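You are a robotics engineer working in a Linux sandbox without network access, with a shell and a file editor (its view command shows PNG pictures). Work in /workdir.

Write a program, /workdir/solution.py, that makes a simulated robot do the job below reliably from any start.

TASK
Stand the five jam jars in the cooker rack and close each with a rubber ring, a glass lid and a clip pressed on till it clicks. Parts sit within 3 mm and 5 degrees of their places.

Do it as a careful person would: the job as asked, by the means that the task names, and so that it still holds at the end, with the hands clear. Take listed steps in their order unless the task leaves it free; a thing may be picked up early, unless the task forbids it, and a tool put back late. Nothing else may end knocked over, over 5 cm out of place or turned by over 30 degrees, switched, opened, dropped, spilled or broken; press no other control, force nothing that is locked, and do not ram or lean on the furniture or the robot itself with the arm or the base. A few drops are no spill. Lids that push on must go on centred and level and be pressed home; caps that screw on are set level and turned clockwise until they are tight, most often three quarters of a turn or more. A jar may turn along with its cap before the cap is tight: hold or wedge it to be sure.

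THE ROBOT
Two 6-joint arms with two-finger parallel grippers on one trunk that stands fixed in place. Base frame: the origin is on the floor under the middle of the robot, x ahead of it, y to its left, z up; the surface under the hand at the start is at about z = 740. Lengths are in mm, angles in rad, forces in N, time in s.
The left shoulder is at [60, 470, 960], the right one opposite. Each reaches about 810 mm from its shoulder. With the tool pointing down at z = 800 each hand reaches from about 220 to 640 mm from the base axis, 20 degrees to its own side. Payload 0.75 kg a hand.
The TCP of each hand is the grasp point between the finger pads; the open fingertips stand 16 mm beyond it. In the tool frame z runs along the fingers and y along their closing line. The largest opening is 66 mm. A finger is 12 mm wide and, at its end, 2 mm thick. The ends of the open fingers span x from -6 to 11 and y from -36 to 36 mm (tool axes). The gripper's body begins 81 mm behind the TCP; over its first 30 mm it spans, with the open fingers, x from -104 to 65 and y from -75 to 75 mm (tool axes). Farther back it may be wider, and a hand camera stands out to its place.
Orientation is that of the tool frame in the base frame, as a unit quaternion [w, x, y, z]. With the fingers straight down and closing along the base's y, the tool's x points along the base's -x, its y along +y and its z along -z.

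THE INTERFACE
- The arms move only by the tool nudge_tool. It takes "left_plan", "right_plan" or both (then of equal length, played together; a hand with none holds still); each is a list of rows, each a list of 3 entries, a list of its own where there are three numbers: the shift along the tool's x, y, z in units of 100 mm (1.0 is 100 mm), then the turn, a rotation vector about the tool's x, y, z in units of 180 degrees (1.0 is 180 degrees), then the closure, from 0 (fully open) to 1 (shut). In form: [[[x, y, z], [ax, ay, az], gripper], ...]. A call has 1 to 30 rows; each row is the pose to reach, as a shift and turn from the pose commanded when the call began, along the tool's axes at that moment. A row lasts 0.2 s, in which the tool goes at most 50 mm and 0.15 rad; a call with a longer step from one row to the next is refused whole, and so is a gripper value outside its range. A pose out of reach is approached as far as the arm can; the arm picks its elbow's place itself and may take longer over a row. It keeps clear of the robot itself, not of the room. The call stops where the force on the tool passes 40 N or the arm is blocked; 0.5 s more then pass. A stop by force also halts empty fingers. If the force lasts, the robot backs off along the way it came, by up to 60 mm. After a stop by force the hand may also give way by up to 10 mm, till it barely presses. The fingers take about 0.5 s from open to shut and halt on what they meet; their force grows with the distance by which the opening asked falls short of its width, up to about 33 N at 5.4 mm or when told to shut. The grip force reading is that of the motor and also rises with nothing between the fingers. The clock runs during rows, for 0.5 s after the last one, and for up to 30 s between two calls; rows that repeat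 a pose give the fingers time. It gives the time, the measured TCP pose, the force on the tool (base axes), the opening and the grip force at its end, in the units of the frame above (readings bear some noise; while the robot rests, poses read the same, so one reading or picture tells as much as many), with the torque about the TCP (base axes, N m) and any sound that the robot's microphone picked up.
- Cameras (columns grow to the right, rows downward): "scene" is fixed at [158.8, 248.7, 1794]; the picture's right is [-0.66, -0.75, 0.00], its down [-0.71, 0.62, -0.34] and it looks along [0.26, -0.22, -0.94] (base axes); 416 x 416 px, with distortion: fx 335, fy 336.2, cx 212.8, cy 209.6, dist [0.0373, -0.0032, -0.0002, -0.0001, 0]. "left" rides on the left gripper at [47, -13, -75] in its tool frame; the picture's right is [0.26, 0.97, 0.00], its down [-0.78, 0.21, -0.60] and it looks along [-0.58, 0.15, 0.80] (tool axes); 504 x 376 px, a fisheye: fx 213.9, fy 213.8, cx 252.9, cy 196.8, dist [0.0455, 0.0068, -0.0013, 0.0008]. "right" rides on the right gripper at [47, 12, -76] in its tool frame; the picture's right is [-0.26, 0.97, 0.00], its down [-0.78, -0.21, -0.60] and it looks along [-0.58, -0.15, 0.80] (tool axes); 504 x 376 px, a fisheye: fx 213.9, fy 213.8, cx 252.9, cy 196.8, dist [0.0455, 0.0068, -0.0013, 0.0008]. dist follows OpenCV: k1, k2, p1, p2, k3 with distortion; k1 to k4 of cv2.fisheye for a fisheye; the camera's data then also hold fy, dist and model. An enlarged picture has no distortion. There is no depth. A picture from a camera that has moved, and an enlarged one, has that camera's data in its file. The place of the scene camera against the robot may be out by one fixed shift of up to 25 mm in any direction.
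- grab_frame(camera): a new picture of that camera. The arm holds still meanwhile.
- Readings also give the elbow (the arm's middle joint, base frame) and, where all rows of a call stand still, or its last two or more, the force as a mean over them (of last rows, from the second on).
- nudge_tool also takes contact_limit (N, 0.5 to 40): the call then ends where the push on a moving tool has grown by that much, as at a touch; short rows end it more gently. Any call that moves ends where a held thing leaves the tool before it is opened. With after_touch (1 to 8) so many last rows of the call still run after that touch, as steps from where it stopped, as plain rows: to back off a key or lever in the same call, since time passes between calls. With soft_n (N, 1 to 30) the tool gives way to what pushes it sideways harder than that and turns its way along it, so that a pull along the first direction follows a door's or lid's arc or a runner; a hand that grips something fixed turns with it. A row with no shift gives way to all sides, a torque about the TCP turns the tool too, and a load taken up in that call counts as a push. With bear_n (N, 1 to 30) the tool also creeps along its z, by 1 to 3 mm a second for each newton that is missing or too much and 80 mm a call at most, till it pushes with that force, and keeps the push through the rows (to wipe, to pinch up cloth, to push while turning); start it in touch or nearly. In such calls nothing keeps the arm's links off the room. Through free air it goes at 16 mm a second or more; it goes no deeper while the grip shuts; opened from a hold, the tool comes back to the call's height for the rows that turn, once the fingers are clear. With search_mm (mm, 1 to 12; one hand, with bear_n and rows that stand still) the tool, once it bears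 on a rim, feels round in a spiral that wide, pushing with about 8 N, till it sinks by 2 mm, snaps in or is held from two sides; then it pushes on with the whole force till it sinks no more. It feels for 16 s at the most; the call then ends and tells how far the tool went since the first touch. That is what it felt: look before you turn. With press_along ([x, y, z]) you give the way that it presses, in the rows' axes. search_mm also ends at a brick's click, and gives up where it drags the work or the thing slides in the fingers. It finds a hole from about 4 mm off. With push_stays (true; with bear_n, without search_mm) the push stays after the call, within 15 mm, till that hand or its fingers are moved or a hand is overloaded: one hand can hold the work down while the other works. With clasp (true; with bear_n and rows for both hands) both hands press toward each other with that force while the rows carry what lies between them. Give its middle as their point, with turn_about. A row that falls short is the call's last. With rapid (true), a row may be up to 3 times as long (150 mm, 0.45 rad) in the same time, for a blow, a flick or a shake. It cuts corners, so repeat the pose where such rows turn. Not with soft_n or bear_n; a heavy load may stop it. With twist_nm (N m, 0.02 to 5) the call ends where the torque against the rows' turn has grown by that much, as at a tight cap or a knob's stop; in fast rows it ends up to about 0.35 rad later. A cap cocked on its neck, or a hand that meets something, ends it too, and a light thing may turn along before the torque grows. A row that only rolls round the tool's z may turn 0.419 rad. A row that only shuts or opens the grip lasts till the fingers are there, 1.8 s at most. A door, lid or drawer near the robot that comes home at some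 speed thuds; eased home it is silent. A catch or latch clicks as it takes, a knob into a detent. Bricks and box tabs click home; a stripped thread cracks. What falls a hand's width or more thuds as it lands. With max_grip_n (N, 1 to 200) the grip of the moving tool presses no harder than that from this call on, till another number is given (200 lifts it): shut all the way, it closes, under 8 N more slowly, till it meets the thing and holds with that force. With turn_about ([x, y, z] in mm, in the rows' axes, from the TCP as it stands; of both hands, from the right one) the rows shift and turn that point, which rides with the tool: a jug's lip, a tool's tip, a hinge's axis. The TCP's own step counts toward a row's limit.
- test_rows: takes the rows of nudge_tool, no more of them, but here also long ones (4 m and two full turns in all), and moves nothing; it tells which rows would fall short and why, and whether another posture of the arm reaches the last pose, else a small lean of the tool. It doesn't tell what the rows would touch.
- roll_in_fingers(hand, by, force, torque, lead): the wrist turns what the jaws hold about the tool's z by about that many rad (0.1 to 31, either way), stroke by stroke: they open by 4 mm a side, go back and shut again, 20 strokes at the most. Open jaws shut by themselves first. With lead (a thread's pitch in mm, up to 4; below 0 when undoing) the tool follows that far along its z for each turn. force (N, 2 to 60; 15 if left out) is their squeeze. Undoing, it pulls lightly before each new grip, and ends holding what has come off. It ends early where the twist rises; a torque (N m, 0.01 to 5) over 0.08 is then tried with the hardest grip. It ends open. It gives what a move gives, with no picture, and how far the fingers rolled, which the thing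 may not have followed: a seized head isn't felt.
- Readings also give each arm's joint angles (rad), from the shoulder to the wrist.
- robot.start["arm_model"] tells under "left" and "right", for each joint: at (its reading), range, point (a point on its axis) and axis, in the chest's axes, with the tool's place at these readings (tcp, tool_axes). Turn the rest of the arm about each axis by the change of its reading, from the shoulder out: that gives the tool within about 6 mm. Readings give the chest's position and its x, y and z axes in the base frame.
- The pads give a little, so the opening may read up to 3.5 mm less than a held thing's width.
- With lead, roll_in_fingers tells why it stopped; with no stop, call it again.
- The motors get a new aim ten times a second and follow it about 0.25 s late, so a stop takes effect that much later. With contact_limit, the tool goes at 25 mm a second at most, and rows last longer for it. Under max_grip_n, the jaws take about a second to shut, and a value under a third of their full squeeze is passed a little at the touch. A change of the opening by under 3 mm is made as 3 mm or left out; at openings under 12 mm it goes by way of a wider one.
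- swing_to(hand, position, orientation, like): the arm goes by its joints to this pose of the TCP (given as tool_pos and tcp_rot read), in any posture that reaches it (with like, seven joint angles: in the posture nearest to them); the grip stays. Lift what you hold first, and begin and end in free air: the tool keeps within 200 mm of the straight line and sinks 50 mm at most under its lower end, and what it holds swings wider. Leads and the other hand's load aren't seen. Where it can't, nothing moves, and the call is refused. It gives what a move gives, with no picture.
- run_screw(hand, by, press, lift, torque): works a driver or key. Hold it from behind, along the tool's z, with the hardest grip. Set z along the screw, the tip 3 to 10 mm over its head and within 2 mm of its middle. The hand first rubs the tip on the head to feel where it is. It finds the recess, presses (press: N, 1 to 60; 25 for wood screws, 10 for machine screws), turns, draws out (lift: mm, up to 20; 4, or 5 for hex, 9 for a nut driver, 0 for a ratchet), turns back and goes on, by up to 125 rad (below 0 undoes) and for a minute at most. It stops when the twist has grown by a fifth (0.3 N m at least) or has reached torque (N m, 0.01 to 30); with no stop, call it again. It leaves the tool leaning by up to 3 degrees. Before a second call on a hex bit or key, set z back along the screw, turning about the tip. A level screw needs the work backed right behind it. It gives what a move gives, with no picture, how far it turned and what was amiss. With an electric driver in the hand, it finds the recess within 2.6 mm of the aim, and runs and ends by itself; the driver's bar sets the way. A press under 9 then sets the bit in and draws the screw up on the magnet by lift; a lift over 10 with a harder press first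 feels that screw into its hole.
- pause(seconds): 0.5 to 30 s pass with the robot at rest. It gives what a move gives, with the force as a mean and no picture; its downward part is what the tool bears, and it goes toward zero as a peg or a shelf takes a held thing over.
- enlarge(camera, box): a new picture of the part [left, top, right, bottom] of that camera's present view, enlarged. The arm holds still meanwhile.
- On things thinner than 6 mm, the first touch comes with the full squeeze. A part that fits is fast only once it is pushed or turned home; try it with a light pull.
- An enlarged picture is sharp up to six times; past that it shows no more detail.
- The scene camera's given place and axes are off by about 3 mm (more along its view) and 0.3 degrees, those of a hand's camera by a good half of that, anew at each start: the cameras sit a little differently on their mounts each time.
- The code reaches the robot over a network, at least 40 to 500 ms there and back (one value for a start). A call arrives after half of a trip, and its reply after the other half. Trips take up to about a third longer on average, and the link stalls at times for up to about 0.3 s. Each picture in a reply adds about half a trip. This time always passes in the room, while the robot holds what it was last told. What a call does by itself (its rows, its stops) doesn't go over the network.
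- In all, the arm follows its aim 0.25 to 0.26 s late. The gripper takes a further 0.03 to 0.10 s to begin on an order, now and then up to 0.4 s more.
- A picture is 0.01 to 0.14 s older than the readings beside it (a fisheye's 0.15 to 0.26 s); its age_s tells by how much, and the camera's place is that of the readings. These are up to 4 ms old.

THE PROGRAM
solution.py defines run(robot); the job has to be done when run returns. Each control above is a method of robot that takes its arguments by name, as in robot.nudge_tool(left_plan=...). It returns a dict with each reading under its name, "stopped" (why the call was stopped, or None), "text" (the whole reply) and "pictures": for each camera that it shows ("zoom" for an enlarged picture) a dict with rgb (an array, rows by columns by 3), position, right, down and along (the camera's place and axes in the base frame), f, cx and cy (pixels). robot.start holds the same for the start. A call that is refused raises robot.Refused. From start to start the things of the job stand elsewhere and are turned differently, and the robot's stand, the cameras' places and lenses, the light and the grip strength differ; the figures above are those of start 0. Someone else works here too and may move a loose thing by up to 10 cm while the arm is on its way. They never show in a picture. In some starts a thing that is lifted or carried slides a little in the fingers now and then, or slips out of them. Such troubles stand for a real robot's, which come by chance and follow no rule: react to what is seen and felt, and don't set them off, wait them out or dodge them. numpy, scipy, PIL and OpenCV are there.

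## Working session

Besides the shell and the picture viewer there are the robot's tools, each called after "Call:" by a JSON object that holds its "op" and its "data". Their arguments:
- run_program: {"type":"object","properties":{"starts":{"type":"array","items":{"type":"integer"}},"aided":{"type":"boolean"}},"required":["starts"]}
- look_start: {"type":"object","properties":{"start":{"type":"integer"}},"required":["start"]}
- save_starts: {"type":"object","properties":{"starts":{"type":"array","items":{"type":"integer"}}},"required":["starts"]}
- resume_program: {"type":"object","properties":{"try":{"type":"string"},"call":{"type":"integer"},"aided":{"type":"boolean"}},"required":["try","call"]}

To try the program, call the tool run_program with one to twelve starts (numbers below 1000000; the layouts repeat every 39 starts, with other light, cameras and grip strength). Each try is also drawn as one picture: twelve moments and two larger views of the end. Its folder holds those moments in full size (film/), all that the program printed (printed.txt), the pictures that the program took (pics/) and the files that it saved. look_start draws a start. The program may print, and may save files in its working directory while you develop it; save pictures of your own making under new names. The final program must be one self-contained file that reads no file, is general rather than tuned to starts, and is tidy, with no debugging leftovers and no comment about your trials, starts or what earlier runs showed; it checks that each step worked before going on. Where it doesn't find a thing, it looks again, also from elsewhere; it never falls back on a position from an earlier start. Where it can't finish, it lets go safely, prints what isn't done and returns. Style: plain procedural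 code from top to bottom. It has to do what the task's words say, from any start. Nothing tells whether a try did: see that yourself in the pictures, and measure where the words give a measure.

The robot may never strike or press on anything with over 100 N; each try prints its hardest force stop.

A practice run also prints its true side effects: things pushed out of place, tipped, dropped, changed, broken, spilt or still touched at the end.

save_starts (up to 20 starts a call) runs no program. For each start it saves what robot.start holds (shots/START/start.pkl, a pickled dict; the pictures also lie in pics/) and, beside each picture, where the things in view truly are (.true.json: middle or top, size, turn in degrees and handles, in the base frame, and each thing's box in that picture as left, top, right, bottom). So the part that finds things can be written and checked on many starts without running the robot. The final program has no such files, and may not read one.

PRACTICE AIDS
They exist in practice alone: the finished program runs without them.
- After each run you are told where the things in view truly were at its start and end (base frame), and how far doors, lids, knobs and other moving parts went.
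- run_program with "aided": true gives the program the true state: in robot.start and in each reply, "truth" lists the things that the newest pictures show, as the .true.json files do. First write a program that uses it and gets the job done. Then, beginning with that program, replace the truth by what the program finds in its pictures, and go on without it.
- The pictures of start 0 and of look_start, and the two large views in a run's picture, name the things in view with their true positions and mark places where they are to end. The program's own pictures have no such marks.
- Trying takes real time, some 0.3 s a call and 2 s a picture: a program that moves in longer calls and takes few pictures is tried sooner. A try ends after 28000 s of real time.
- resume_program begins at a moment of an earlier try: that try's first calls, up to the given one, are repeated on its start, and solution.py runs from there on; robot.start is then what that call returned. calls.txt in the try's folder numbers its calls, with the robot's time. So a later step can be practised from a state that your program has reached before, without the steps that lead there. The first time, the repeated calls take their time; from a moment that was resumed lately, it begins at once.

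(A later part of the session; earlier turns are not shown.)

```bash
cd /workdir; ls; wc -l src/*.py exp/*.py; cat build.sh; cat src/a_core.py
```

```text
__pycache__
build.sh
cal.pkl
cal1.py
cal2.py
cal3.py
dev_base.py
dev_vis.py
exp
geo1.py
geo2.py
geo3.py
geo4.py
geo5.py
geo6.py
lib0.py
pics
rackviews.pkl
runs
shots
show.py
sol.py
solution.py
src
src_old1
start0
t1.py
t10.py
t11.py
t12.py
t13.py
t14.py
t15.py
t2.py
t3.py
t4.py
t5.py
t6.py
t7.py
t8.py
t9.py
v
  425 src/a_core.py
  148 src/b_rack.py
  145 src/c_parts.py
  158 src/d_world.py
   50 src/dev.py
  136 src/e_plan.py
  176 src/f_job.py
    0 exp/common.py
   32 exp/common_old.py
   29 exp/e1.py
   12 exp/e2.py
    9 exp/e3.py
   22 exp/e4.py
    9 exp/e5.py
   21 exp/e6.py
    8 exp/e7.py
    3 exp/e8.py
 1383 total
#!/bin/bash
cd /workdir; cat src/[a-z]_*.py src/dev.py exp/common.py $1 > solution.py; cat src/[a-z]_*.py > sol.py; python3 -m py_compile solution.py
"""Stand five jam jars in the cooker rack and close each with a ring, a lid and a clip."""
import cv2
import numpy as np
from scipy.optimize import least_squares
from scipy.spatial.transform import Rotation

# ---------------------------------------------------------------- geometry (mm, rad)

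TABLE = 740.0
UP = np.array([0.0, 0.0, 1.0])
SIDE = {"left": -1.0, "right": 1.0}
UPPER_ARM = np.array([60.0, 0.0, 300.0])
FOREARM = 300.0
HAND = 199.75
JOINT_LOW = np.array([-2.9, -1.7, 0.45, -2.0, -1.7, -2.95])
JOINT_HIGH = np.array([2.9, 1.24, 2.95, 2.0, 2.12, 2.95])


def turn(vector):
    return cv2.Rodrigues(np.asarray(vector, float))[0]


def turn_vector(matrix):
    return Rotation.from_matrix(matrix).as_rotvec()


def rot_y(angle):
    c, s = np.cos(angle), np.sin(angle)
    return np.array([[c, 0 * c, -s], [0 * c, 1 + 0 * c, 0 * c], [s, 0 * c, c]]).T


def rot_z(angle):
    c, s = np.cos(angle), np.sin(angle)
    return np.array([[c, s, 0 * c], [-s, c, 0 * c], [0 * c, 0 * c, 1 + 0 * c]]).T


def undone(axes):
    return np.swapaxes(axes, -1, -2)


def wrap(angle):
    return (angle + np.pi) % (2 * np.pi) - np.pi


def heading(vector):
    return np.arctan2(vector[..., 1], vector[..., 0])


def flat(angle):
    return np.array([np.cos(angle), np.sin(angle), 0.0])


def at_height(point, z):
    return np.array([point[0], point[1], z], float)


def apart(a, b):
    return np.hypot(a[..., 0] - b[..., 0], a[..., 1] - b[..., 1])


def aim(azimuth, lean):
    """Tool axes with the fingers down, leaning by lean toward azimuth and closing level."""
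    return rot_z(azimuth) @ rot_y(np.pi - lean)


def placed(pose, points):
    return pose[0] + np.asarray(points, float) @ pose[1].T


def composed(a, b):
    """Pose b, given in the frame of pose a. A pose is a place and a matrix of axes, or arrays of them."""
    return a[0] + (a[1] @ b[0][..., None])[..., 0], a[1] @ b[1]


def inverted(pose):
    return -pose[1].T @ pose[0], pose[1].T


def raised(pose, height):
    return pose[0] + height * UP, pose[1]


def moved(pose, change):
    """A pose after a shift and a turn along its own axes."""
    return composed(pose, (change[:3], turn(change[3:])))


def blend(a, b, part):
    return a[0] + (b[0] - a[0]) * part, turn(turn_vector(b[1] @ a[1].T) * part) @ a[1]


def circle(centre, radius, count=24):
    angles = (np.arange(count) + 0.5) * 2 * np.pi / count
    return np.asarray(centre, float) + radius * np.stack([np.cos(angles), np.sin(angles), 0 * angles], 1)


# ---------------------------------------------------------------- arm model

def shoulder(hand):
    return np.array([60.0, -470.0 * SIDE[hand], 960.0])


def chain(hand, q, faults=None):
    """Frames before each joint and at the tool; faults holds a small shift and turn for each."""
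    s = SIDE[hand]
    turns = [rot_z(s * q[0]), rot_y(q[1]), rot_y(q[2]), rot_z(s * q[3]), rot_y(q[4]), rot_z(s * q[5]), np.eye(3)]
    links = [0 * UP, UPPER_ARM, FOREARM * UP, 0 * UP, 0 * UP, HAND * UP, 0 * UP]
    place, axes, frames = shoulder(hand), np.eye(3), []
    for k in range(7):
        if faults is not None:
            place, axes = place + axes @ faults[k, :3], axes @ turn(faults[k, 3:])
        frames.append((place, axes))
        axes = axes @ turns[k]
        place = place + axes @ links[k]
    return frames


def tool_at(hand, q, faults=None):
    return chain(hand, q, faults)[-1]


def joints_for(hand, pose, like=None):
    """Joint angles for a pose as the motors read it, with the wrist turned as in like; out of reach, the arm is straight."""
    s, upper, bend = SIDE[hand], np.linalg.norm(UPPER_ARM), np.arctan2(UPPER_ARM[0], UPPER_ARM[2])
    wrist = pose[0] - HAND * pose[1][..., 2] - shoulder(hand)
    elbow = np.arccos(np.clip(((wrist ** 2).sum(-1) - upper ** 2 - FOREARM ** 2) / (2 * upper * FOREARM), -1, 1))
    lift = np.arctan2(apart(wrist, 0 * UP), wrist[..., 2]) - np.arctan2(FOREARM * np.sin(elbow), upper + FOREARM * np.cos(elbow))
    m = np.moveaxis(undone(rot_z(heading(wrist)) @ rot_y(lift + elbow)) @ pose[1], (-2, -1), (0, 1))
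    roll = 0.0 if like is None else s * like[3]
    sign = np.where(m[0, 2] * np.cos(roll) + m[1, 2] * np.sin(roll) > (-0.3 * abs(m[1, 2]) if like is None else 0), 1.0, -1.0)
    return np.array([s * heading(wrist), lift - bend, elbow + bend, s * np.arctan2(sign * m[1, 2], sign * m[0, 2]),
                     sign * np.arccos(np.clip(m[2, 2], -1, 1)), s * np.arctan2(sign * m[2, 1], -sign * m[2, 0])])


ARM = {}
HEARD = []
FAULT_SPREAD = np.array([[40, 40, 8, .006, .006, .08],
                         [1.5, 1.5, 1.5, .005, .025, .005],
                         [1.5, 1.5, 1.5, .005, .025, .005],
                         [2, 2, 1.5, .008, .008, .06],
                         [2, 2, 1.5, .005, .06, .005],
                         [1.5, 1.5, 1.5, .005, .005, .06],
                         [2, 2, 2, .004, .004, .004]])


def true_pose(hand):
    arm = ARM[hand]
    return tool_at(hand, arm["q"], arm["faults"])


def joints_to_reach(hand, pose, like=None, rounds=5):
    """What the joints must read for the tool to be truly at this pose."""
    q = joints_for(hand, pose, like)
    for _ in range(rounds):
        plain, real = tool_at(hand, q), tool_at(hand, q, ARM[hand]["faults"])
        q = joints_for(hand, (pose[0] + plain[0] - real[0], pose[1] @ undone(real[1]) @ plain[1]), like)
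    return q


def joint_margin(q):
    """How far the joints are from their limits, and the wrist from being straight."""
    return np.minimum(np.minimum(q.T - JOINT_LOW, JOINT_HIGH - q.T).min(-1), abs(q[4]) - 0.22)


def fit_faults(hand):
    """Fit the arm's faults to all poses at which its camera was truly located."""
    arm = ARM[hand]
    faults = arm["faults"].copy()
    for _ in range(5):
        rows, misses = [np.diag(1 / FAULT_SPREAD.ravel())], [-(faults / FAULT_SPREAD).ravel()]
        for q, seen in arm["located"]:
            frames = chain(hand, q, faults)
            place, axes = frames[-1]
            slope = np.hstack([np.block([[a, np.cross(a.T, place - p).T], [0 * a, a]]) for p, a in frames])
            weight = np.array([2.5, 2.5, 2.5, 500, 500, 500])
            miss = np.r_[seen[0] - place, turn_vector(seen[1] @ axes.T)] * weight
            trust = 1.0 if arm["rough"] else min(1.0, (4.0 / (np.linalg.norm(miss) + 1e-9)) ** 0.5)
            rows.append(trust * slope * weight[:, None])
            misses.append(trust * miss)
        faults += np.linalg.lstsq(np.vstack(rows), np.hstack(misses), rcond=None)[0].reshape(7, 6)
        arm["rough"] = False
    arm["faults"] = faults


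# ---------------------------------------------------------------- motion

def take_readings(reply):
    for hand in SIDE:
        w, x, y, z = reply[hand + "_tcp_rot"]
        read = np.array(reply[hand + "_tool_pos"], float), Rotation.from_quat([x, y, z, w]).as_matrix()
        ARM[hand].update(read=read, q=joints_for(hand, read, np.delete(reply[hand + "_joint angles"], 2)), gap=reply[hand + "_finger_gap"],
                         force=np.array(reply.get(hand + "_mean force", reply[hand + "_force"])))
    HEARD.extend(line for line in reply.get("text", "").splitlines() if line.startswith("heard"))
    return reply


def set_up_arms(robot):
    for hand in SIDE:
        ARM[hand] = dict(faults=np.zeros((7, 6)), located=[], views=[], rough=True, closure=0.0, parked=False, load=np.zeros((0, 3)),
                         lag=np.array([[0, -22, -9, 0, 0, 0], [5.5, 13, 5, 3, 2, 4]]).T * 1e-3,
                         doubt=np.array([np.eye(2) * 0.003 ** 2] * 6))
    take_readings(robot.start)
    for hand, arm in ARM.items():
        view = as_view(robot.start["pictures"][hand])
        place, axes = arm["sent"] = arm["read"]
        arm["lens"] = view
        arm["mount"] = axes.T @ (view["place"] - place), axes.T @ view["axes"]


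def lag_scale(hand, q):
    """The shoulder sags and rubs the more, the farther out the wrist is."""
    return np.array([1, max(apart(chain(hand, q)[4][0], shoulder(hand)), 220) / 520, 1, 1, 1, 1])


def lag_for(hand, q, way):
    """How far each joint's command must lead it; way runs from -1 (back) over 0 (at rest) to 1."""
    sag, rub = ARM[hand]["lag"].T
    return (sag + way * rub) * lag_scale(hand, q)


def learn_lag(hand, aimed, way):
    """Filter each driven joint's sag and friction from how far short of its command it came to rest."""
    arm = ARM[hand]
    seen = (aimed - arm["q"]) / lag_scale(hand, arm["q"])
    for j in np.flatnonzero(abs(way) == 1):
        slope, doubt = np.array([1, way[j]]), arm["doubt"][j]
        gain = doubt @ slope / (slope @ doubt @ slope + 0.0012 ** 2)
        arm["lag"][j] += gain * np.clip(seen[j] - slope @ arm["lag"][j], -0.015, 0.015)
        doubt -= np.outer(gain, slope @ doubt)


def send(robot, hand, poses, closures=None):
    """Play commanded poses, cut into rows that the robot accepts."""
    arm = ARM[hand]
    closures = closures or [arm["closure"]] * len(poses)
    steps, before = [], arm["sent"]
    for pose, closure in zip(poses, closures):
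        count = 1 + int(max(np.linalg.norm(pose[0] - before[0]) / 48, np.linalg.norm(turn_vector(pose[1] @ before[1].T)) / 0.14))
        steps += [(blend(before, pose, (k + 1) / count), closure) for k in range(count)]
        before = pose
    for first in range(0, len(steps), 30):
        place, axes = arm["sent"]
        part = steps[first:first + 30]
        rows = [[(axes.T @ (p - place) / 100).tolist(), (turn_vector(axes.T @ a) / np.pi).tolist(), float(c)] for (p, a), c in part]
        reply = take_readings(robot.nudge_tool(**{hand + "_plan": rows}))
        arm["sent"], arm["closure"] = part[-1]
        if "commanded pose is now the measured" in reply["text"]:
            arm["sent"] = arm["read"]
        if reply["stopped"]:
            break
    return reply


def follow(robot, hand, goals, step=35.0, touching=False):
    """Go through true poses on straight lines, leading each joint by its sag and friction."""
    arm = ARM[hand]
    before, first, poses = arm["read"], arm["q"], []
    q = first
    for goal in goals:
        goal = tool_at(hand, joints_to_reach(hand, goal, q))
        count = 1 + int(max(np.linalg.norm(goal[0] - before[0]) / step, np.linalg.norm(turn_vector(goal[1] @ before[1].T)) / 0.11))
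        for k in range(count):
            q, q_before = joints_for(hand, blend(before, goal, (k + 1) / count), q), q
            way = np.clip((q - q_before) * count / 0.0015, -1, 1)
            aimed = q + lag_for(hand, q, way)
            poses.append(tool_at(hand, aimed))
        before = goal
    waist_at_rest = tool_at(hand, q + lag_for(hand, q, way * [0, 1, 1, 1, 1, 1]))
    reply = send(robot, hand, poses + [poses[-1], waist_at_rest])
    arm["doubt"] += np.diag([1, 0.05]) * (0.0004 + min(0.003, 0.015 * abs(q - first).max())) ** 2
    if not (reply["stopped"] or touching) and abs(arm["q"][4]) > 0.2 and arm["q"][2] > 0.42:
        learn_lag(hand, aimed, way)
    return not reply["stopped"]


def by_wrist(hand, goal, point):
    """The goal, tilted a little about a point of the tool so that the wrist need only rise or sink."""
    target, lever = goal[0] + goal[1] @ point, goal[1] @ (point + HAND * UP)
    place, axes = true_pose(hand)
    wanted = target - place + HAND * axes[:, 2]
    wanted[2] = -np.sqrt(max(lever @ lever - wanted[:2] @ wanted[:2], 1))
    tilt = np.cross(lever, wanted) / (lever @ lever)
    axes = turn(tilt * min(1, 0.02 / (np.linalg.norm(tilt) + 1e-9))) @ goal[1]
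    return target - axes @ point, axes


def lower(robot, hand, goal, entry, point):
    """Come straight down to a pose, with a point of the tool in line from entry mm above it; False if held up on the way."""
    def miss():
        return placed(true_pose(hand), point) - placed(goal, point)

    free = follow(robot, hand, [raised(goal, entry + 20)], 8)
    for height in entry + np.array([10, 1, 0, -1, -2]):
        if not free or (height <= entry and (apart(miss(), 0 * UP) < 0.9 or miss()[2] < entry - 1.5)):
            break
        free = follow(robot, hand, [by_wrist(hand, raised(goal, min(height, miss()[2] - 0.7)), point)], 4)
    for height in np.linspace(entry, 0, 2 + int(entry // 13))[1:]:
        free = free and follow(robot, hand, [by_wrist(hand, raised(goal, height), point)], 4, touching=True) and miss()[2] < height + 5
    return free


def set_gap(robot, hand, gap):
    """Ask the fingers for this opening and wait for them."""
    closure = float(np.clip(1 - gap / 66.0, 0, 1))
    return send(robot, hand, [ARM[hand]["sent"]] * 3, [closure] * 3)


def swing(robot, hand, q):
    """Move the arm by its joints, through free air."""
    arm = ARM[hand]
    q = q + lag_for(hand, q, np.sign(q - arm["q"]))
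    place, axes = tool_at(hand, q)
    x, y, z, w = Rotation.from_matrix(axes).as_quat().tolist()
    reply = take_readings(robot.swing_to(hand=hand, position=place.tolist(), orientation=[w, x, y, z], like=np.insert(q, 2, 0).tolist()))
    arm["sent"] = arm["read"] if reply["stopped"] else (place, axes)
    arm["doubt"] += np.diag([1, 0.05]) * 0.003 ** 2
    arm["parked"] = False
    return not reply["stopped"] and not send(robot, hand, [arm["sent"]])["stopped"]


# ---------------------------------------------------------------- cameras

def as_view(picture):
    return dict(picture, place=np.array(picture["position"], float),
                axes=turn(turn_vector(np.array([picture["right"], picture["down"], picture["along"]], float).T)))


def project(view, points):
    d = (np.asarray(points, float) - view["place"]) @ view["axes"]
    k = view.get("dist")
    if view.get("model") == "fisheye":
        radius = np.hypot(d[..., 0], d[..., 1]) + 1e-9
        angle = np.arctan2(radius, d[..., 2])
        gain = angle * np.polyval([k[3], k[2], k[1], k[0], 1], angle ** 2) / radius
    else:
        gain = 1 / np.maximum(d[..., 2], 1e-3)
        if k is not None:
            gain = gain * np.polyval([k[1], k[0], 1], np.minimum((d[..., 0] ** 2 + d[..., 1] ** 2) * gain ** 2, 2))
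    return np.stack([view["cx"] + view["f"] * gain * d[..., 0], view["cy"] + view.get("fy", view["f"]) * gain * d[..., 1]], -1)


def seen_from(view, hand, pose):
    """The same picture with its camera put where it is when the tool has this pose."""
    place, axes = ARM[hand]["mount"]
    return dict(view, place=pose[0] + pose[1] @ place, axes=pose[1] @ axes)


def tool_of(view, hand):
    place, axes = ARM[hand]["mount"]
    tool_axes = view["axes"] @ axes.T
    return view["place"] - tool_axes @ place, tool_axes


def look(robot, hand, points, margin=8):
    """An enlarged picture of these points from the hand's camera, at its true place."""
    pixels = project(seen_from(ARM[hand]["lens"], hand, true_pose(hand)), points)
    low = np.clip(pixels.min(0) - margin, [45, 0], [420, 330])
    high = np.clip(pixels.max(0) + margin, low + 30, [460, 375])
    view = as_view(robot.enlarge(camera=hand, box=[int(v) for v in (*low, *high)])["pictures"]["zoom"])
    arm = ARM[hand]
    q = joints_for(hand, (arm["read"][0], view["axes"] @ arm["mount"][1].T), arm["q"])
    return dict(seen_from(view, hand, tool_at(hand, q, arm["faults"])), hand=hand, q=q)


def sample(image, pixels):
    grid = pixels.reshape(-1, pixels.shape[-2], 2).astype(np.float32)
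    values = cv2.remap(image, grid[..., 0], grid[..., 1], cv2.INTER_LINEAR, borderMode=cv2.BORDER_CONSTANT, borderValue=[np.nan] * 4)
    return values.reshape(pixels.shape[:-1] + image.shape[2:])


def plan_grid(centre, half, grain):
    steps = np.arange(-half, half + grain / 2, grain)
    x, y = np.meshgrid(steps, steps, indexing="ij")
    return np.stack([x, y, 0 * x], -1) + centre


def brightness(view, blur=0.7):
    return cv2.GaussianBlur(view["rgb"].astype(np.float32).mean(2), (0, 0), blur)


def log_colours(view, blur=0.8):
    return np.log(cv2.GaussianBlur(view["rgb"].astype(np.float32), (0, 0), blur) + 20)


def is_table(colours):
    return colours[..., 0] - colours[..., 1] < -0.17


def shifted(view, change):
    return dict(view, place=view["place"] + change[:3], axes=turn(change[3:]) @ view["axes"])


def outline_pixels(view, points, along, outward):
    """Pixels of outline points, and the unit normals there that point outward."""
    pixels = project(view, points)
    step = project(view, points + 0.1 * along) - pixels
    normals = np.stack([step[:, 1], -step[:, 0]], 1)
    normals /= np.linalg.norm(normals, axis=1)[:, None] + 1e-12
    side = ((project(view, points + 0.1 * outward) - pixels) * normals).sum(1)
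    return pixels, normals * np.where(side > 0, 1, -1)[:, None]


def find_edges(image, pixels, normals, reach, least, ridge=False):
    """Along each normal, where the image falls most steeply, or where it has a thin bright line."""
    offsets = np.arange(-reach - 2, reach + 2.01, 0.5)
    values = sample(image, pixels[:, None] + normals[:, None] * offsets[None, :, None])
    if ridge:
        strength = values[:, 4:-4] - np.maximum(values[:, :-8], values[:, 8:])
    else:
        strength = values[:, 2:-6] - values[:, 6:-2]
    strength, offsets = np.nan_to_num(strength), offsets[4:-4]
    best = np.argmax(strength * (1 - 0.4 * (offsets / reach) ** 2), 1)
    inner = np.clip(best, 1, len(offsets) - 2)
    a, b, c = (strength[np.arange(len(pixels)), inner + k] for k in (-1, 0, 1))
    offset = offsets[inner] + 0.5 * np.clip(0.5 * (a - c) / np.minimum(a - 2 * b + c, -1e-6), -1, 1)
    return pixels + normals * offset[:, None], (best == inner) & (b > least)


def round_outline(centre, radius, count, sign=1):
    outward = circle(0 * UP, 1, count)
    return centre + radius * outward, np.cross(UP, outward), sign * outward


def joined(outlines):
    return [np.vstack(part) for part in zip(*outlines)]
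```

```bash
cd /workdir; cat src/b_rack.py
```

```text
# ---------------------------------------------------------------- the rack as a landmark

PLATE = TABLE + 8.0
PLATE_RADIUS = 112.85
SOCKET_TOP = PLATE + 16.0
SOCKETS = np.array([76 * flat(np.pi / 2 + k * 2 * np.pi / 5) for k in range(5)])
HOLES = np.vstack([SOCKETS * 16 / 76, SOCKETS * 34 / 76, -SOCKETS * 34 / 76])
HANDLES = np.array([119 * flat(np.radians(angle)) for angle in (-6.5, -173.5)])
RACK = {}


def on_rack(points):
    return RACK["centre"] + np.asarray(points, float) @ rot_z(RACK["yaw"]).T


def match_holes(view, near, within, yaws):
    """Match the rack's holes near a point; gives their model points, where they seem to be, and the rack's yaw."""
    grid = plan_grid(near, within, 0.7)
    plan = cv2.GaussianBlur(np.nan_to_num(sample(view["rgb"].astype(np.float32).min(2), project(view, grid))), (0, 0), 1.5)
    around = np.min([np.roll(plan, np.round(8 * flat(a)[:2]).astype(int), (0, 1)) for a in np.arange(8) * np.pi / 4], 0)
    depth = np.clip(around - plan, 0, None)
    peaks = np.argwhere((depth == cv2.dilate(depth, np.ones((11, 11)))) & (depth > 12))
    peaks = peaks[np.argsort(-depth[tuple(peaks.T)])[:25]]
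    if len(peaks) < 7:
        return None
    spots = grid[tuple(peaks.T)]
    best = 0.0, None, None
    for yaw in yaws:
        for size in (0.9, 0.95, 1, 1.05, 1.1):
            pattern = size * HOLES @ rot_z(yaw).T
            tries = pattern[None, None] + (spots[:, None] - pattern[None, :5])[:, :, None]
            gaps = np.linalg.norm(tries.reshape(-1, 15, 1, 3) - spots, axis=3)
            scores = np.exp(-gaps.min(2) ** 2 / 18).sum(1)
            if scores.max() > best[0]:
                best = scores.max(), gaps[scores.argmax()], yaw
    found = best[1].min(1) < 6
    if found.sum() < 9:
        return None
    return HOLES[found], spots[best[1].argmin(1)[found]], best[2]


def locate_on_rack(view, spread, reaches):
    """Shift the view's camera till the plate's edge and holes fit; also gives how many points of each fit."""
    image = brightness(view)
    points, along, outward = joined([round_outline(RACK["centre"], PLATE_RADIUS, 120)]
                                    + [round_outline(hole, 2.8, 8, -1) for hole in on_rack(HOLES)])
    change, scale = np.zeros(6), np.r_[[spread] * 3, [spread / 200] * 3]
    for reach in reaches:
        pixels, normals = outline_pixels(shifted(view, change), points, along, outward)
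        edges, good = find_edges(image, pixels, normals, reach, 12)
        edges[120:], good[120:] = find_edges(image, pixels[120:], normals[120:], min(reach, 4), 12)

        def misses(change):
            return ((project(shifted(view, change), points) - edges) * normals).sum(1)

        change = least_squares(lambda c: np.r_[misses(c)[good], 0.3 * c / scale], change, loss="cauchy",
                               f_scale=max(0.3, reach / 8), x_scale=scale).x
    fits = good & (abs(misses(change)) < 0.7)
    return shifted(view, change), fits[:120].sum(), fits[120:].sum()


def locate_afresh(view):
    """The true place of a camera that sees the empty rack and may be centimetres off."""
    match = match_holes(view, RACK["centre"], 110, RACK["yaw"] + np.radians([-12, -8, -4, 0, 4, 8, 12]))
    if match is None:
        return None
    change = least_squares(lambda c: np.r_[(project(shifted(view, c), on_rack(match[0])) - project(view, match[1])).ravel(), c[:3] / 8, c[3:] / 0.06],
                           np.zeros(6), loss="soft_l1", x_scale=[1, 1, 1, .01, .01, .01]).x
    view, on_edge, on_holes = locate_on_rack(shifted(view, change), 30, (14, 7, 3, 2))
    return view if on_edge > 55 and on_holes > 70 else None


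def pose_looking_at(hand, point, azimuth, lean, distance, high=0.42, roll=0.0):
    """A tool pose whose camera has the point this far away, high above the picture's middle."""
    axes = aim(azimuth, lean) @ rot_z(roll)
    place, camera_axes = ARM[hand]["mount"]
    ray = axes @ camera_axes @ [0, -np.sin(high), np.cos(high)]
    return point - distance * ray - axes @ place, axes


def vantage(hand, point, distance, swivel=0.0, lean=0.15, high=0.42, roll=0.0):
    """The most upright pose in easy reach from which the hand's camera sees the point, or None."""
    azimuth = heading(point - shoulder(hand)) + swivel
    for lean in np.r_[np.arange(lean, 1.0, 0.09), np.arange(lean, -0.3, -0.09)]:
        pose = pose_looking_at(hand, point, azimuth, lean, distance, high, roll)
        if joint_margin(joints_to_reach(hand, pose)) > 0.05:
            return pose
    return None


def find_rack(robot):
    """Look over the table's middle till the rack's pattern of holes shows."""
    for hand, x, y in (("left", 480, 0), ("right", 480, 0), ("left", 480, 180), ("right", 480, -180), ("left", 360, 0), ("right", 600, 0)):
        spot = np.array([x, y, PLATE])
        swing(robot, hand, joints_to_reach(hand, vantage(hand, spot, 340, lean=0.3)))
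        match = match_holes(look(robot, hand, circle(spot, 190)), spot, 200, np.radians(np.arange(-126, -54, 4)))
        if match is not None:
            RACK.update(centre=(match[1] - match[0] @ rot_z(match[2]).T).mean(0), yaw=match[2])
            return hand
        park(robot, hand)
    return None


def measure_fingers(robot, hand):
    """See where the open fingertips truly are against the camera, and put the TCP there."""
    arm = ARM[hand]
    outlines = [line_outline(np.array([[9, s * 32.85, 16], [-1.35, s * 32.85, 16], [-10.9, s * 35.6, -10]]), 0.8) for s in (-1, 1)]
    view = look(robot, hand, placed(true_pose(hand), joined(outlines)[0]), 20)
    view = seen_from(view, hand, (0 * UP, np.eye(3)))
    (shift, _), found = fit_outline(view, joined(outlines), (-arm["faults"][6, :3], np.eye(3)), [3, 3, 4, 0, 0, 0])
    if found > 0.6:
        arm["mount"] = arm["mount"][0] - shift, arm["mount"][1]
        arm["located"] = [(q, (placed(seen, shift), seen[1])) for q, seen in arm["located"]]
        arm["faults"][6, :3] += shift
    return found > 0.6


def calibrate(robot, hand):
    """Look at the rack from many postures, and learn how the arm differs from its readings."""
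    arm = ARM[hand]
    for swivel, lean, distance, roll in ((0, 10, 300, 0), (0, 35, 270, 0), (35, 30, 300, 0), (60, 25, 290, 0), (20, 15, 260, 60),
                                         (0, 40, 350, 0), (-35, 30, 300, 0), (-60, 25, 290, 0), (-20, 15, 260, -60), (0, 25, 240, 0)):
        pose = vantage(hand, RACK["centre"], distance, np.radians(swivel), np.radians(lean), roll=np.radians(roll))
        if pose is None or pose[0][2] < TABLE + 125:
            continue
        swing(robot, hand, joints_to_reach(hand, pose))
        view = locate_afresh(look(robot, hand, circle(RACK["centre"], 115), 25 if arm["rough"] else 8))
        if view is not None:
            arm["located"].append((view["q"], tool_of(view, hand)))
            arm["views"].append(view)
            fit_faults(hand)
    return len(arm["located"]) >= 4


def find_handles(views):
    """Turn the rack's frame by fifths till its handles' posts stand out from what is on both sides of them."""
    fifths = np.arange(5) * 2 * np.pi / 5
    posts = np.array([(114 + 0.3 * z) * flat(heading(handle) + side) + z * UP for handle in HANDLES for side in (-0.1, 0.1) for z in range(8, 28, 3)])
    posts, score = on_rack(posts @ undone(rot_z(fifths))), 0
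    for view in views:
        side = 4.5 * np.cross(posts - view["place"], UP) / apart(posts, view["place"])[..., None]
        left, post, right = (sample(log_colours(view), project(view, posts + k * side)) for k in (-1, 0, 1))
        standing_out = np.linalg.norm(post - left, axis=2) + np.linalg.norm(post - right, axis=2) - 2 * np.linalg.norm(left - right, axis=2)
        score += np.clip(np.nan_to_num(standing_out), 0, 0.4).mean(1)
    RACK["yaw"] += fifths[score.argmax()]
    return score
```

```bash
cd /workdir; cat src/c_parts.py src/d_world.py
```

```text
# ---------------------------------------------------------------- the parts and how they look

HEIGHT = {"jar": 66.0, "ring": 2.0, "lid": 11.0, "clip": 14.0}
FLANGE = 60.0
CIRCLES = {"socket": [(27.4, 16), (28.6, 16)],
           "jar": [(22.2, 49), (28, 60), (17.4, 66), (19, 66), (20.4, 60), (28, 54.5)],
           "ring": [(28, 2), (21.2, 2)],
           "lid": [(27.9, 10), (21.4, 5), (26.8, 11), (27.9, 0)]}
# A clip lying on its edge: x runs from the shoulders toward the arch, y from leg to leg.
CLIP_HALF = np.array([[-26.3, 31.6], [-21.75, 27.8], [-18.3, 29.4], [0, 29.4], [0, 21.8], [12.5, 9.0]])
CLIP_LINE = np.vstack([CLIP_HALF, CLIP_HALF[::-1] * [1, -1]])


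def line_outline(corners, spacing):
    points, along = [], []
    for a, b in zip(corners[:-1], corners[1:]):
        length = np.linalg.norm(b - a)
        count = max(1, int(length / spacing))
        points += [a + (b - a) * (k + 1) / (count + 1) for k in range(count)]
        along += [(b - a) / length] * count
    return np.array(points), np.array(along)


def outline_of(kind):
    """Points on a part's edges, in its own frame, and the edges' directions there."""
    if kind == "clip":
        return line_outline(np.c_[CLIP_LINE, [HEIGHT["clip"]] * len(CLIP_LINE)], 1.2)
    return joined([round_outline(height * UP, radius, 72)[:2] for radius, height in CIRCLES[kind]])


def solid_outline(kind):
    """As outline_of, but with all four edges of a clip's strip, for pictures in which it does not show as a bright line."""
    if kind != "clip":
        return outline_of(kind)
    points, along = outline_of(kind)
    return joined([(points + side * np.cross(along, UP) - down * UP, along) for side in (-0.4, 0.4) for down in (0, HEIGHT[kind])])


def fit_outline(view, outline, pose, spread, thin=False):
    """The pose, within about spread of the given one, at which the outline lies best on the picture's edges.

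    With thin, the outline is a thin bright line. Also gives the share of the outline that was found.
    """
    image, (points, along) = log_colours(view), outline
    spread = np.asarray(spread, float)
    trials = np.random.default_rng(1).uniform(-1, 1, (2500, 6))
    trials[0] = 0
    total, rows = np.zeros(6), np.arange(len(points))[:, None]
    for scale in (1, 0.6, 0.35, 0.2, 0.1, 0.05, 0.025):
        pixels, normals = outline_pixels(view, placed(pose, points), along @ pose[1].T, 0 * along)
        slope = np.stack([((project(view, placed(moved(pose, 0.01 * move), points)) - pixels) * normals).sum(1) * 100
                          for move in np.diag(spread * scale)], 1)
        shifts = slope @ trials.T
        reach = int(min(abs(shifts).max(), 150)) + 8
        values = sample(image, pixels[:, None] + normals[:, None] * np.arange(-reach, reach + 0.1, 0.5)[None, :, None])
        if thin:
            side = int(round(1.6 * view["f"] / np.linalg.norm(pose[0] - view["place"]) + 2))
            grey = values.mean(2)
            strength = np.clip(grey - np.maximum(np.roll(grey, side, 1), np.roll(grey, -side, 1)), 0, None)
        else:
            strength = np.linalg.norm(np.roll(values, 2, 1) - np.roll(values, -2, 1), axis=2) / 1.7
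        strength = np.nan_to_num(strength / (strength + 0.08)).astype(np.float32)
        smooth = cv2.GaussianBlur(strength, (0, 0), sigmaX=max(0.7, shifts.std() / 4), sigmaY=1e-3)
        scores = smooth[rows, np.clip(np.round(2 * (shifts + reach)).astype(int), 0, 4 * reach)].mean(0)
        scores -= 0.004 * ((total + trials * scale) ** 2 * (spread > 0)).sum(1)
        best = trials[np.argsort(-scores)[:5]].mean(0) * scale
        pose, total = moved(pose, best * spread), total + best
    return pose, float((strength[:, 2 * reach - 1:2 * reach + 2].max(1) > 0.4).mean())


def edge_directions(plan):
    """For each cell, how clearly an edge runs there and which way, as a vector at twice its normal's angle."""
    gx, gy = (np.nan_to_num(cv2.Sobel(plan, cv2.CV_32F, k, 1 - k) / 8).reshape(plan.shape[:2] + (-1,)) for k in (0, 1))
    xx, yy, xy = (cv2.GaussianBlur(g.mean(2), (0, 0), 0.8) for g in (gx * gx, gy * gy, gx * gy))
    return np.stack([xx - yy, 2 * xy]) / (xx + yy + 0.035 ** 2)


def outline_match(directions, points, along, grain):
    """How well the edges agree with the outline, for each place of its origin."""
    middle = int(44 / grain)
    kernels = np.zeros((2, 2 * middle + 1, 2 * middle + 1), np.float32)
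    cells = tuple(np.round(points[:, :2].T / grain).astype(int) + middle)
    np.add.at(kernels[0], cells, along[:, 1] ** 2 - along[:, 0] ** 2)
    np.add.at(kernels[1], cells, -2 * along[:, 0] * along[:, 1])
    return sum(cv2.filter2D(d, -1, k, borderType=cv2.BORDER_CONSTANT) for d, k in zip(directions, kernels)) / len(points)


def tints(view, points):
    """Redness, greenness against blue, and brightness at these points, as logarithms."""
    r, g, b = np.nan_to_num(sample(log_colours(view), project(view, points)[None])[0]).T
    return r - g, g - b, (r + g + b) / 3


def has_colour(view, kind, pose):
    """Whether jam is red, rubber orange and a lid pale green where this part would be."""
    if kind == "jar":
        red, green, _ = tints(view, placed(pose, np.vstack([circle(49 * UP, r) for r in (10, 15, 20)])))
        return np.mean((red > 0.3) & (green < 0.15)) > 0.3
    if kind == "ring":
        red, green, _ = tints(view, placed(pose, circle(2 * UP, 24.6)))
        return np.mean((red > 0.35) & (green > 0.18)) > 0.6
    if kind == "lid":
        red, green, light = tints(view, placed(pose, np.vstack([circle(10 * UP, r) for r in (8, 16, 23)])))
        around = tints(view, placed(pose, circle(5 * UP, 37)))[2]
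        return np.mean((red < 0) & (green > 0.01)) > 0.5 and np.median(light) > np.percentile(around, 30) + 0.3
    return True


def tab_turned(view, pose):
    """A ring's pose, turned so that its x axis points along the tab, or None if no tab shows."""
    outward = circle(0 * UP, 1, 180)
    red = np.mean([tints(view, placed(pose, 2 * UP + r * outward))[0] for r in (31, 32.5, 34)], 0)
    orange = np.median(tints(view, placed(pose, circle(2 * UP, 24.6)))[0])
    like = np.clip(1 - abs(red - orange) / 0.3, 0, 1)
    fit = sum(np.roll(like, k) * (1 if abs(k) <= 4 else -0.4 * (abs(k) > 6)) for k in range(-11, 12))
    return (pose[0], pose[1] @ rot_z(heading(outward[fit.argmax()]))) if fit.max() > 3.5 else None


def spot(view, kind, near, within, most=4):
    """Parts of a kind that rest at about near's height within this distance: (quality, pose), the best first."""
    grain, found = 1.3, []
    grid = plan_grid(near, within + 36, grain)
    pixel_size = np.linalg.norm(near - view["place"]) / view["f"]
    points, along = outline_of(kind)
    if kind == "clip":
        grey = log_colours(view, 0.6).mean(2)
        ridges = cv2.morphologyEx(grey, cv2.MORPH_TOPHAT, np.ones((int(1.2 / pixel_size) * 2 + 3,) * 2))
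        plan = sample(cv2.GaussianBlur(ridges, (0, 0), 0.7 / pixel_size), project(view, grid + HEIGHT[kind] * UP))
        directions, yaws = edge_directions(plan), np.radians(np.arange(0, 360, 6))
        scores = np.array([outline_match(directions, points @ rot_z(yaw).T, along @ rot_z(yaw).T, grain) for yaw in yaws])
    else:
        image, yaws = log_colours(view, max(0.8, 0.5 / pixel_size)), [0.0]
        scores = np.mean([outline_match(edge_directions(sample(image, project(view, grid + points[k, 2] * UP))),
                                        points[k:k + 72], along[k:k + 72], grain) for k in (0, 72)], 0)[None]
    best = scores.max(0) * (np.linalg.norm(grid - near, axis=2) < within)
    peaks = np.argwhere((best == cv2.dilate(best, np.ones((13, 13)))) & (best > 0.22))
    for cell in map(tuple, peaks[np.argsort(-best[tuple(peaks.T)])][:3 * most]):
        pose = grid[cell], rot_z(yaws[scores[(slice(None),) + cell].argmax()])
        if len(found) < most and has_colour(view, kind, pose) and all(apart(pose[0], other[0]) > 30 for _, other in found):
            pose, quality = fit_outline(view, (points, along), pose, [2.5, 2.5, 0, 0, 0, 0.09 * (kind == "clip")], kind == "clip")
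            if quality > 0.5:
                found.append((quality, pose))
    return sorted(found, key=lambda entry: -entry[0])


# ---------------------------------------------------------------- what lies where

KINDS = ("jar", "ring", "lid", "clip")
SEAT = {"socket": PLATE, "jar": PLATE, "ring": PLATE + FLANGE, "lid": PLATE + FLANGE + 2, "clip": PLATE + FLANGE + 13.4}
STACK_TOP = (SOCKET_TOP, PLATE + 66, PLATE + 66, PLATE + 73, PLATE + 87)
RING_STAND = TABLE + 20.0
OVERHEAD = 895.0
CELL = 5.0
CELLS = plan_grid(np.array([550.0, 100.0, TABLE]), 800, CELL)
MAP = {"bare": np.zeros(CELLS.shape[:2], bool), "height": np.zeros(CELLS.shape[:2]), "room": np.zeros(CELLS.shape[:2])}
PARTS = []
STACKS = []


def cell_of(points):
    return tuple(np.moveaxis(np.clip(np.round((points - CELLS[0, 0])[..., :2] / CELL).astype(int), 0, len(CELLS) - 1), -1, 0))


def map_large_things():
    """Give a height to what hides much of the table: the rings' board is low, the card behind the rack rises steeply."""
    solid = cv2.morphologyEx(np.uint8(~MAP["bare"]), cv2.MORPH_OPEN, cv2.getStructuringElement(cv2.MORPH_ELLIPSE, (15, 15)))
    labels, board = cv2.connectedComponents(solid)[1], np.zeros(solid.shape, bool)
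    for place in (part["pose"][0] for part in PARTS if part["pose"][0][2] > TABLE + 10):
        board |= (solid > 0) & (labels == labels[cell_of(place)]) & (apart(CELLS, place) < 120)
    ahead = CELLS - RACK["centre"]
    card = (solid > 0) & ~board & (ahead[..., 0] > 125) & (abs(ahead[..., 1]) < 380)
    rise = np.minimum(3 * CELL * cv2.distanceTransform(solid, cv2.DIST_L2, 5), 260)
    MAP["height"] = np.maximum(cv2.dilate(card * (TABLE + rise), np.ones((5, 5))), board * (TABLE + 10))
    MAP["room"] = CELL * cv2.distanceTransform(1 - solid, cv2.DIST_L2, 5)


def middle_of(part):
    return placed(part["pose"], [-7.0 * (part["kind"] == "clip"), 0, 0])


def forget(part):
    PARTS[:] = [other for other in PARTS if other is not part]


def obstacles(without=None):
    """Upright cylinders round the rack and the parts, as rows of x, y, radius and top."""
    rows = [(*RACK["centre"][:2], PLATE_RADIUS, PLATE)] + [(*place[:2], 15, PLATE + 35) for place in on_rack(HANDLES)]
    rows += [(*stack["place"][:2], 30, STACK_TOP[stack["done"]]) for stack in STACKS if stack is not without]
    rows += [(*middle_of(part)[:2], 36 if part["kind"] == "clip" else 28, part["pose"][0][2] + HEIGHT[part["kind"]])
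             for part in PARTS if part is not without]
    return np.array(rows)


def hand_points(gap):
    """Points on the fingers and on the gripper's body, in the tool frame."""
    fingers = [(x, s * y, 16 - back) for back in (0, 12, 28, 46, 66) for x in (-1.35 - 0.36 * back, 9 + 0.1 * back)
               for y in (gap / 2, gap / 2 + 2 + min(0.55 * back, 30)) for s in (-1, 1)]
    rail = [(x, y, -81) for x in (-25, 25) for y in np.linspace(-75, 75, 7)]
    camera = [(x, y, z) for x, z in ((45, -75), (65, -75), (65, -111), (55, -150)) for y in (-38, -13, 13, 38)]
    block = [(x, y, z) for x, z in ((-55, -81), (-80, -81), (-104, -81), (-104, -111), (-55, -150)) for y in (-30, 0, 30)]
    return np.array(fingers + rail + camera + block, float)


def clearance(poses, points, cylinders):
    """For each of many tool poses, the least distance of the tool's points from the things on the table."""
    world = poses[0][:, None] + points @ undone(poses[1])
    least = world[..., 2] - MAP["height"][cell_of(world)]
    for cylinder in cylinders[apart(cylinders[:, None], poses[0]).min(1) < 290]:
        least = np.minimum(least, np.maximum(apart(world, cylinder) - cylinder[2], world[..., 2] - cylinder[3]))
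    return least.min(1)


def overhead(hand, pose):
    """The pose lifted over all that stands on the table, and drawn in a little where the arm is stretched."""
    rise = np.maximum(OVERHEAD - pose[0][..., 2:], 0)
    outward = (pose[0] - HAND * pose[1][..., 2] - shoulder(hand)) * [1, 1, 0]
    reach = np.linalg.norm(outward, axis=-1, keepdims=True)
    return pose[0] + rise * (UP - np.clip((reach - 540) / 300, 0, 0.15) * outward / reach), pose[1]


def travel(robot, hand, goal, like=None):
    """Rise, swing over everything and come down to a pose; False if the move was stopped."""
    arm = ARM[hand]
    if true_pose(hand)[0][2] < OVERHEAD - 15 and not follow(robot, hand, [overhead(hand, true_pose(hand))], 20):
        return False
    end = joints_to_reach(hand, overhead(hand, goal), joints_to_reach(hand, goal) if like is None else like)
    points = np.vstack([hand_points(66), arm["load"]])
    for rise in np.arange(0, 0.65, 0.1):
        middle = (arm["q"] + end) / 2 + rise * np.array([0, -1, 0.5, 0, 0, 0])
        path = np.vstack([np.linspace(arm["q"], middle, 12), np.linspace(middle, end, 12)])
        room = clearance(tool_at(hand, path.T, arm["faults"]), points, obstacles())
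        if room.min() > min(40, room[0] - 3, room[-1] - 3):
            break
    if (rise > 0 and not swing(robot, hand, middle)) or not swing(robot, hand, end):
        return False
    return goal[0][2] > OVERHEAD or follow(robot, hand, [goal], 20)


def park(robot, hand):
    if not ARM[hand]["parked"]:
        pose = np.array([260.0, -560.0 * SIDE[hand], 1010.0]), aim(-0.3 * SIDE[hand], 0.1)
        ARM[hand]["parked"] = travel(robot, hand, pose) if STACKS else swing(robot, hand, joints_to_reach(hand, pose))


def make_way_for(robot, hand):
    park(robot, "left" if hand == "right" else "right")


def look_over(robot, centre, distance=330, swivel=0.0, radius=145):
    """A picture of a patch of the table from high above, or None where neither hand gets one."""
    for hand in sorted(SIDE, key=lambda hand: apart(centre, shoulder(hand))):
        pose = vantage(hand, centre, distance, swivel, lean=0.15 if centre[0] < 700 else 0.5, high=0.5)
        if pose is not None and pose[0][2] > OVERHEAD - 15:
            make_way_for(robot, hand)
            if travel(robot, hand, pose):
                return look(robot, hand, circle(centre + 10 * UP, radius))
    return None


def note_parts(view, centre):
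    """Add the loose parts that a picture shows; of two sightings at one place the better one counts."""
    for kind, height in (("jar", TABLE), ("lid", TABLE), ("clip", TABLE), ("ring", RING_STAND), ("ring", TABLE)):
        for quality, pose in spot(view, kind, at_height(centre, height), 170, 6):
            if kind == "ring":
                pose = tab_turned(view, pose) or pose
            part = dict(kind=kind, pose=pose, quality=quality)
            rivals = [other for other in PARTS if apart(middle_of(other), middle_of(part)) < 45]
            if (quality > (0.7 if kind == "clip" else 0.6) and apart(pose[0], RACK["centre"]) > PLATE_RADIUS + 15
                    and all(quality > other["quality"] for other in rivals)):
                for rival in rivals:
                    forget(rival)
                PARTS.append(part)


def missing(kind):
    """How many parts of a kind are neither in the rack nor seen."""
    return sum(stack["done"] <= KINDS.index(kind) for stack in STACKS) - sum(part["kind"] == kind for part in PARTS)


def patches(shift=0.0):
    """Middles of overlapping patches that cover the table, in an order that keeps the way short."""
    return [np.array([x + shift, y + shift, TABLE]) for k, y in enumerate(range(630, -451, -180)) for x in (330, 520, 710)[::1 - k % 2 * 2]]


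def survey(robot, centres, swivel=0.0, wanted=None):
    """Look over these patches, or only till no part of the wanted kinds is missing."""
    for centre in centres:
        if wanted and all(missing(kind) <= 0 for kind in wanted):
            break
        view = look_over(robot, centre, swivel=swivel)
        if view is not None:
            MAP["bare"] |= is_table(sample(log_colours(view, 1.5), project(view, CELLS))) & (apart(CELLS, centre) < 260)
            note_parts(view, centre)


def drop_false_parts():
    """Forget what lies on the card, and the weakest sightings where there are too many."""
    PARTS[:] = sorted((part for part in PARTS if MAP["height"][cell_of(part["pose"][0])] < TABLE + 20), key=lambda part: part["quality"])
    for part in PARTS[:]:
        if missing(part["kind"]) < 0:
            forget(part)
```

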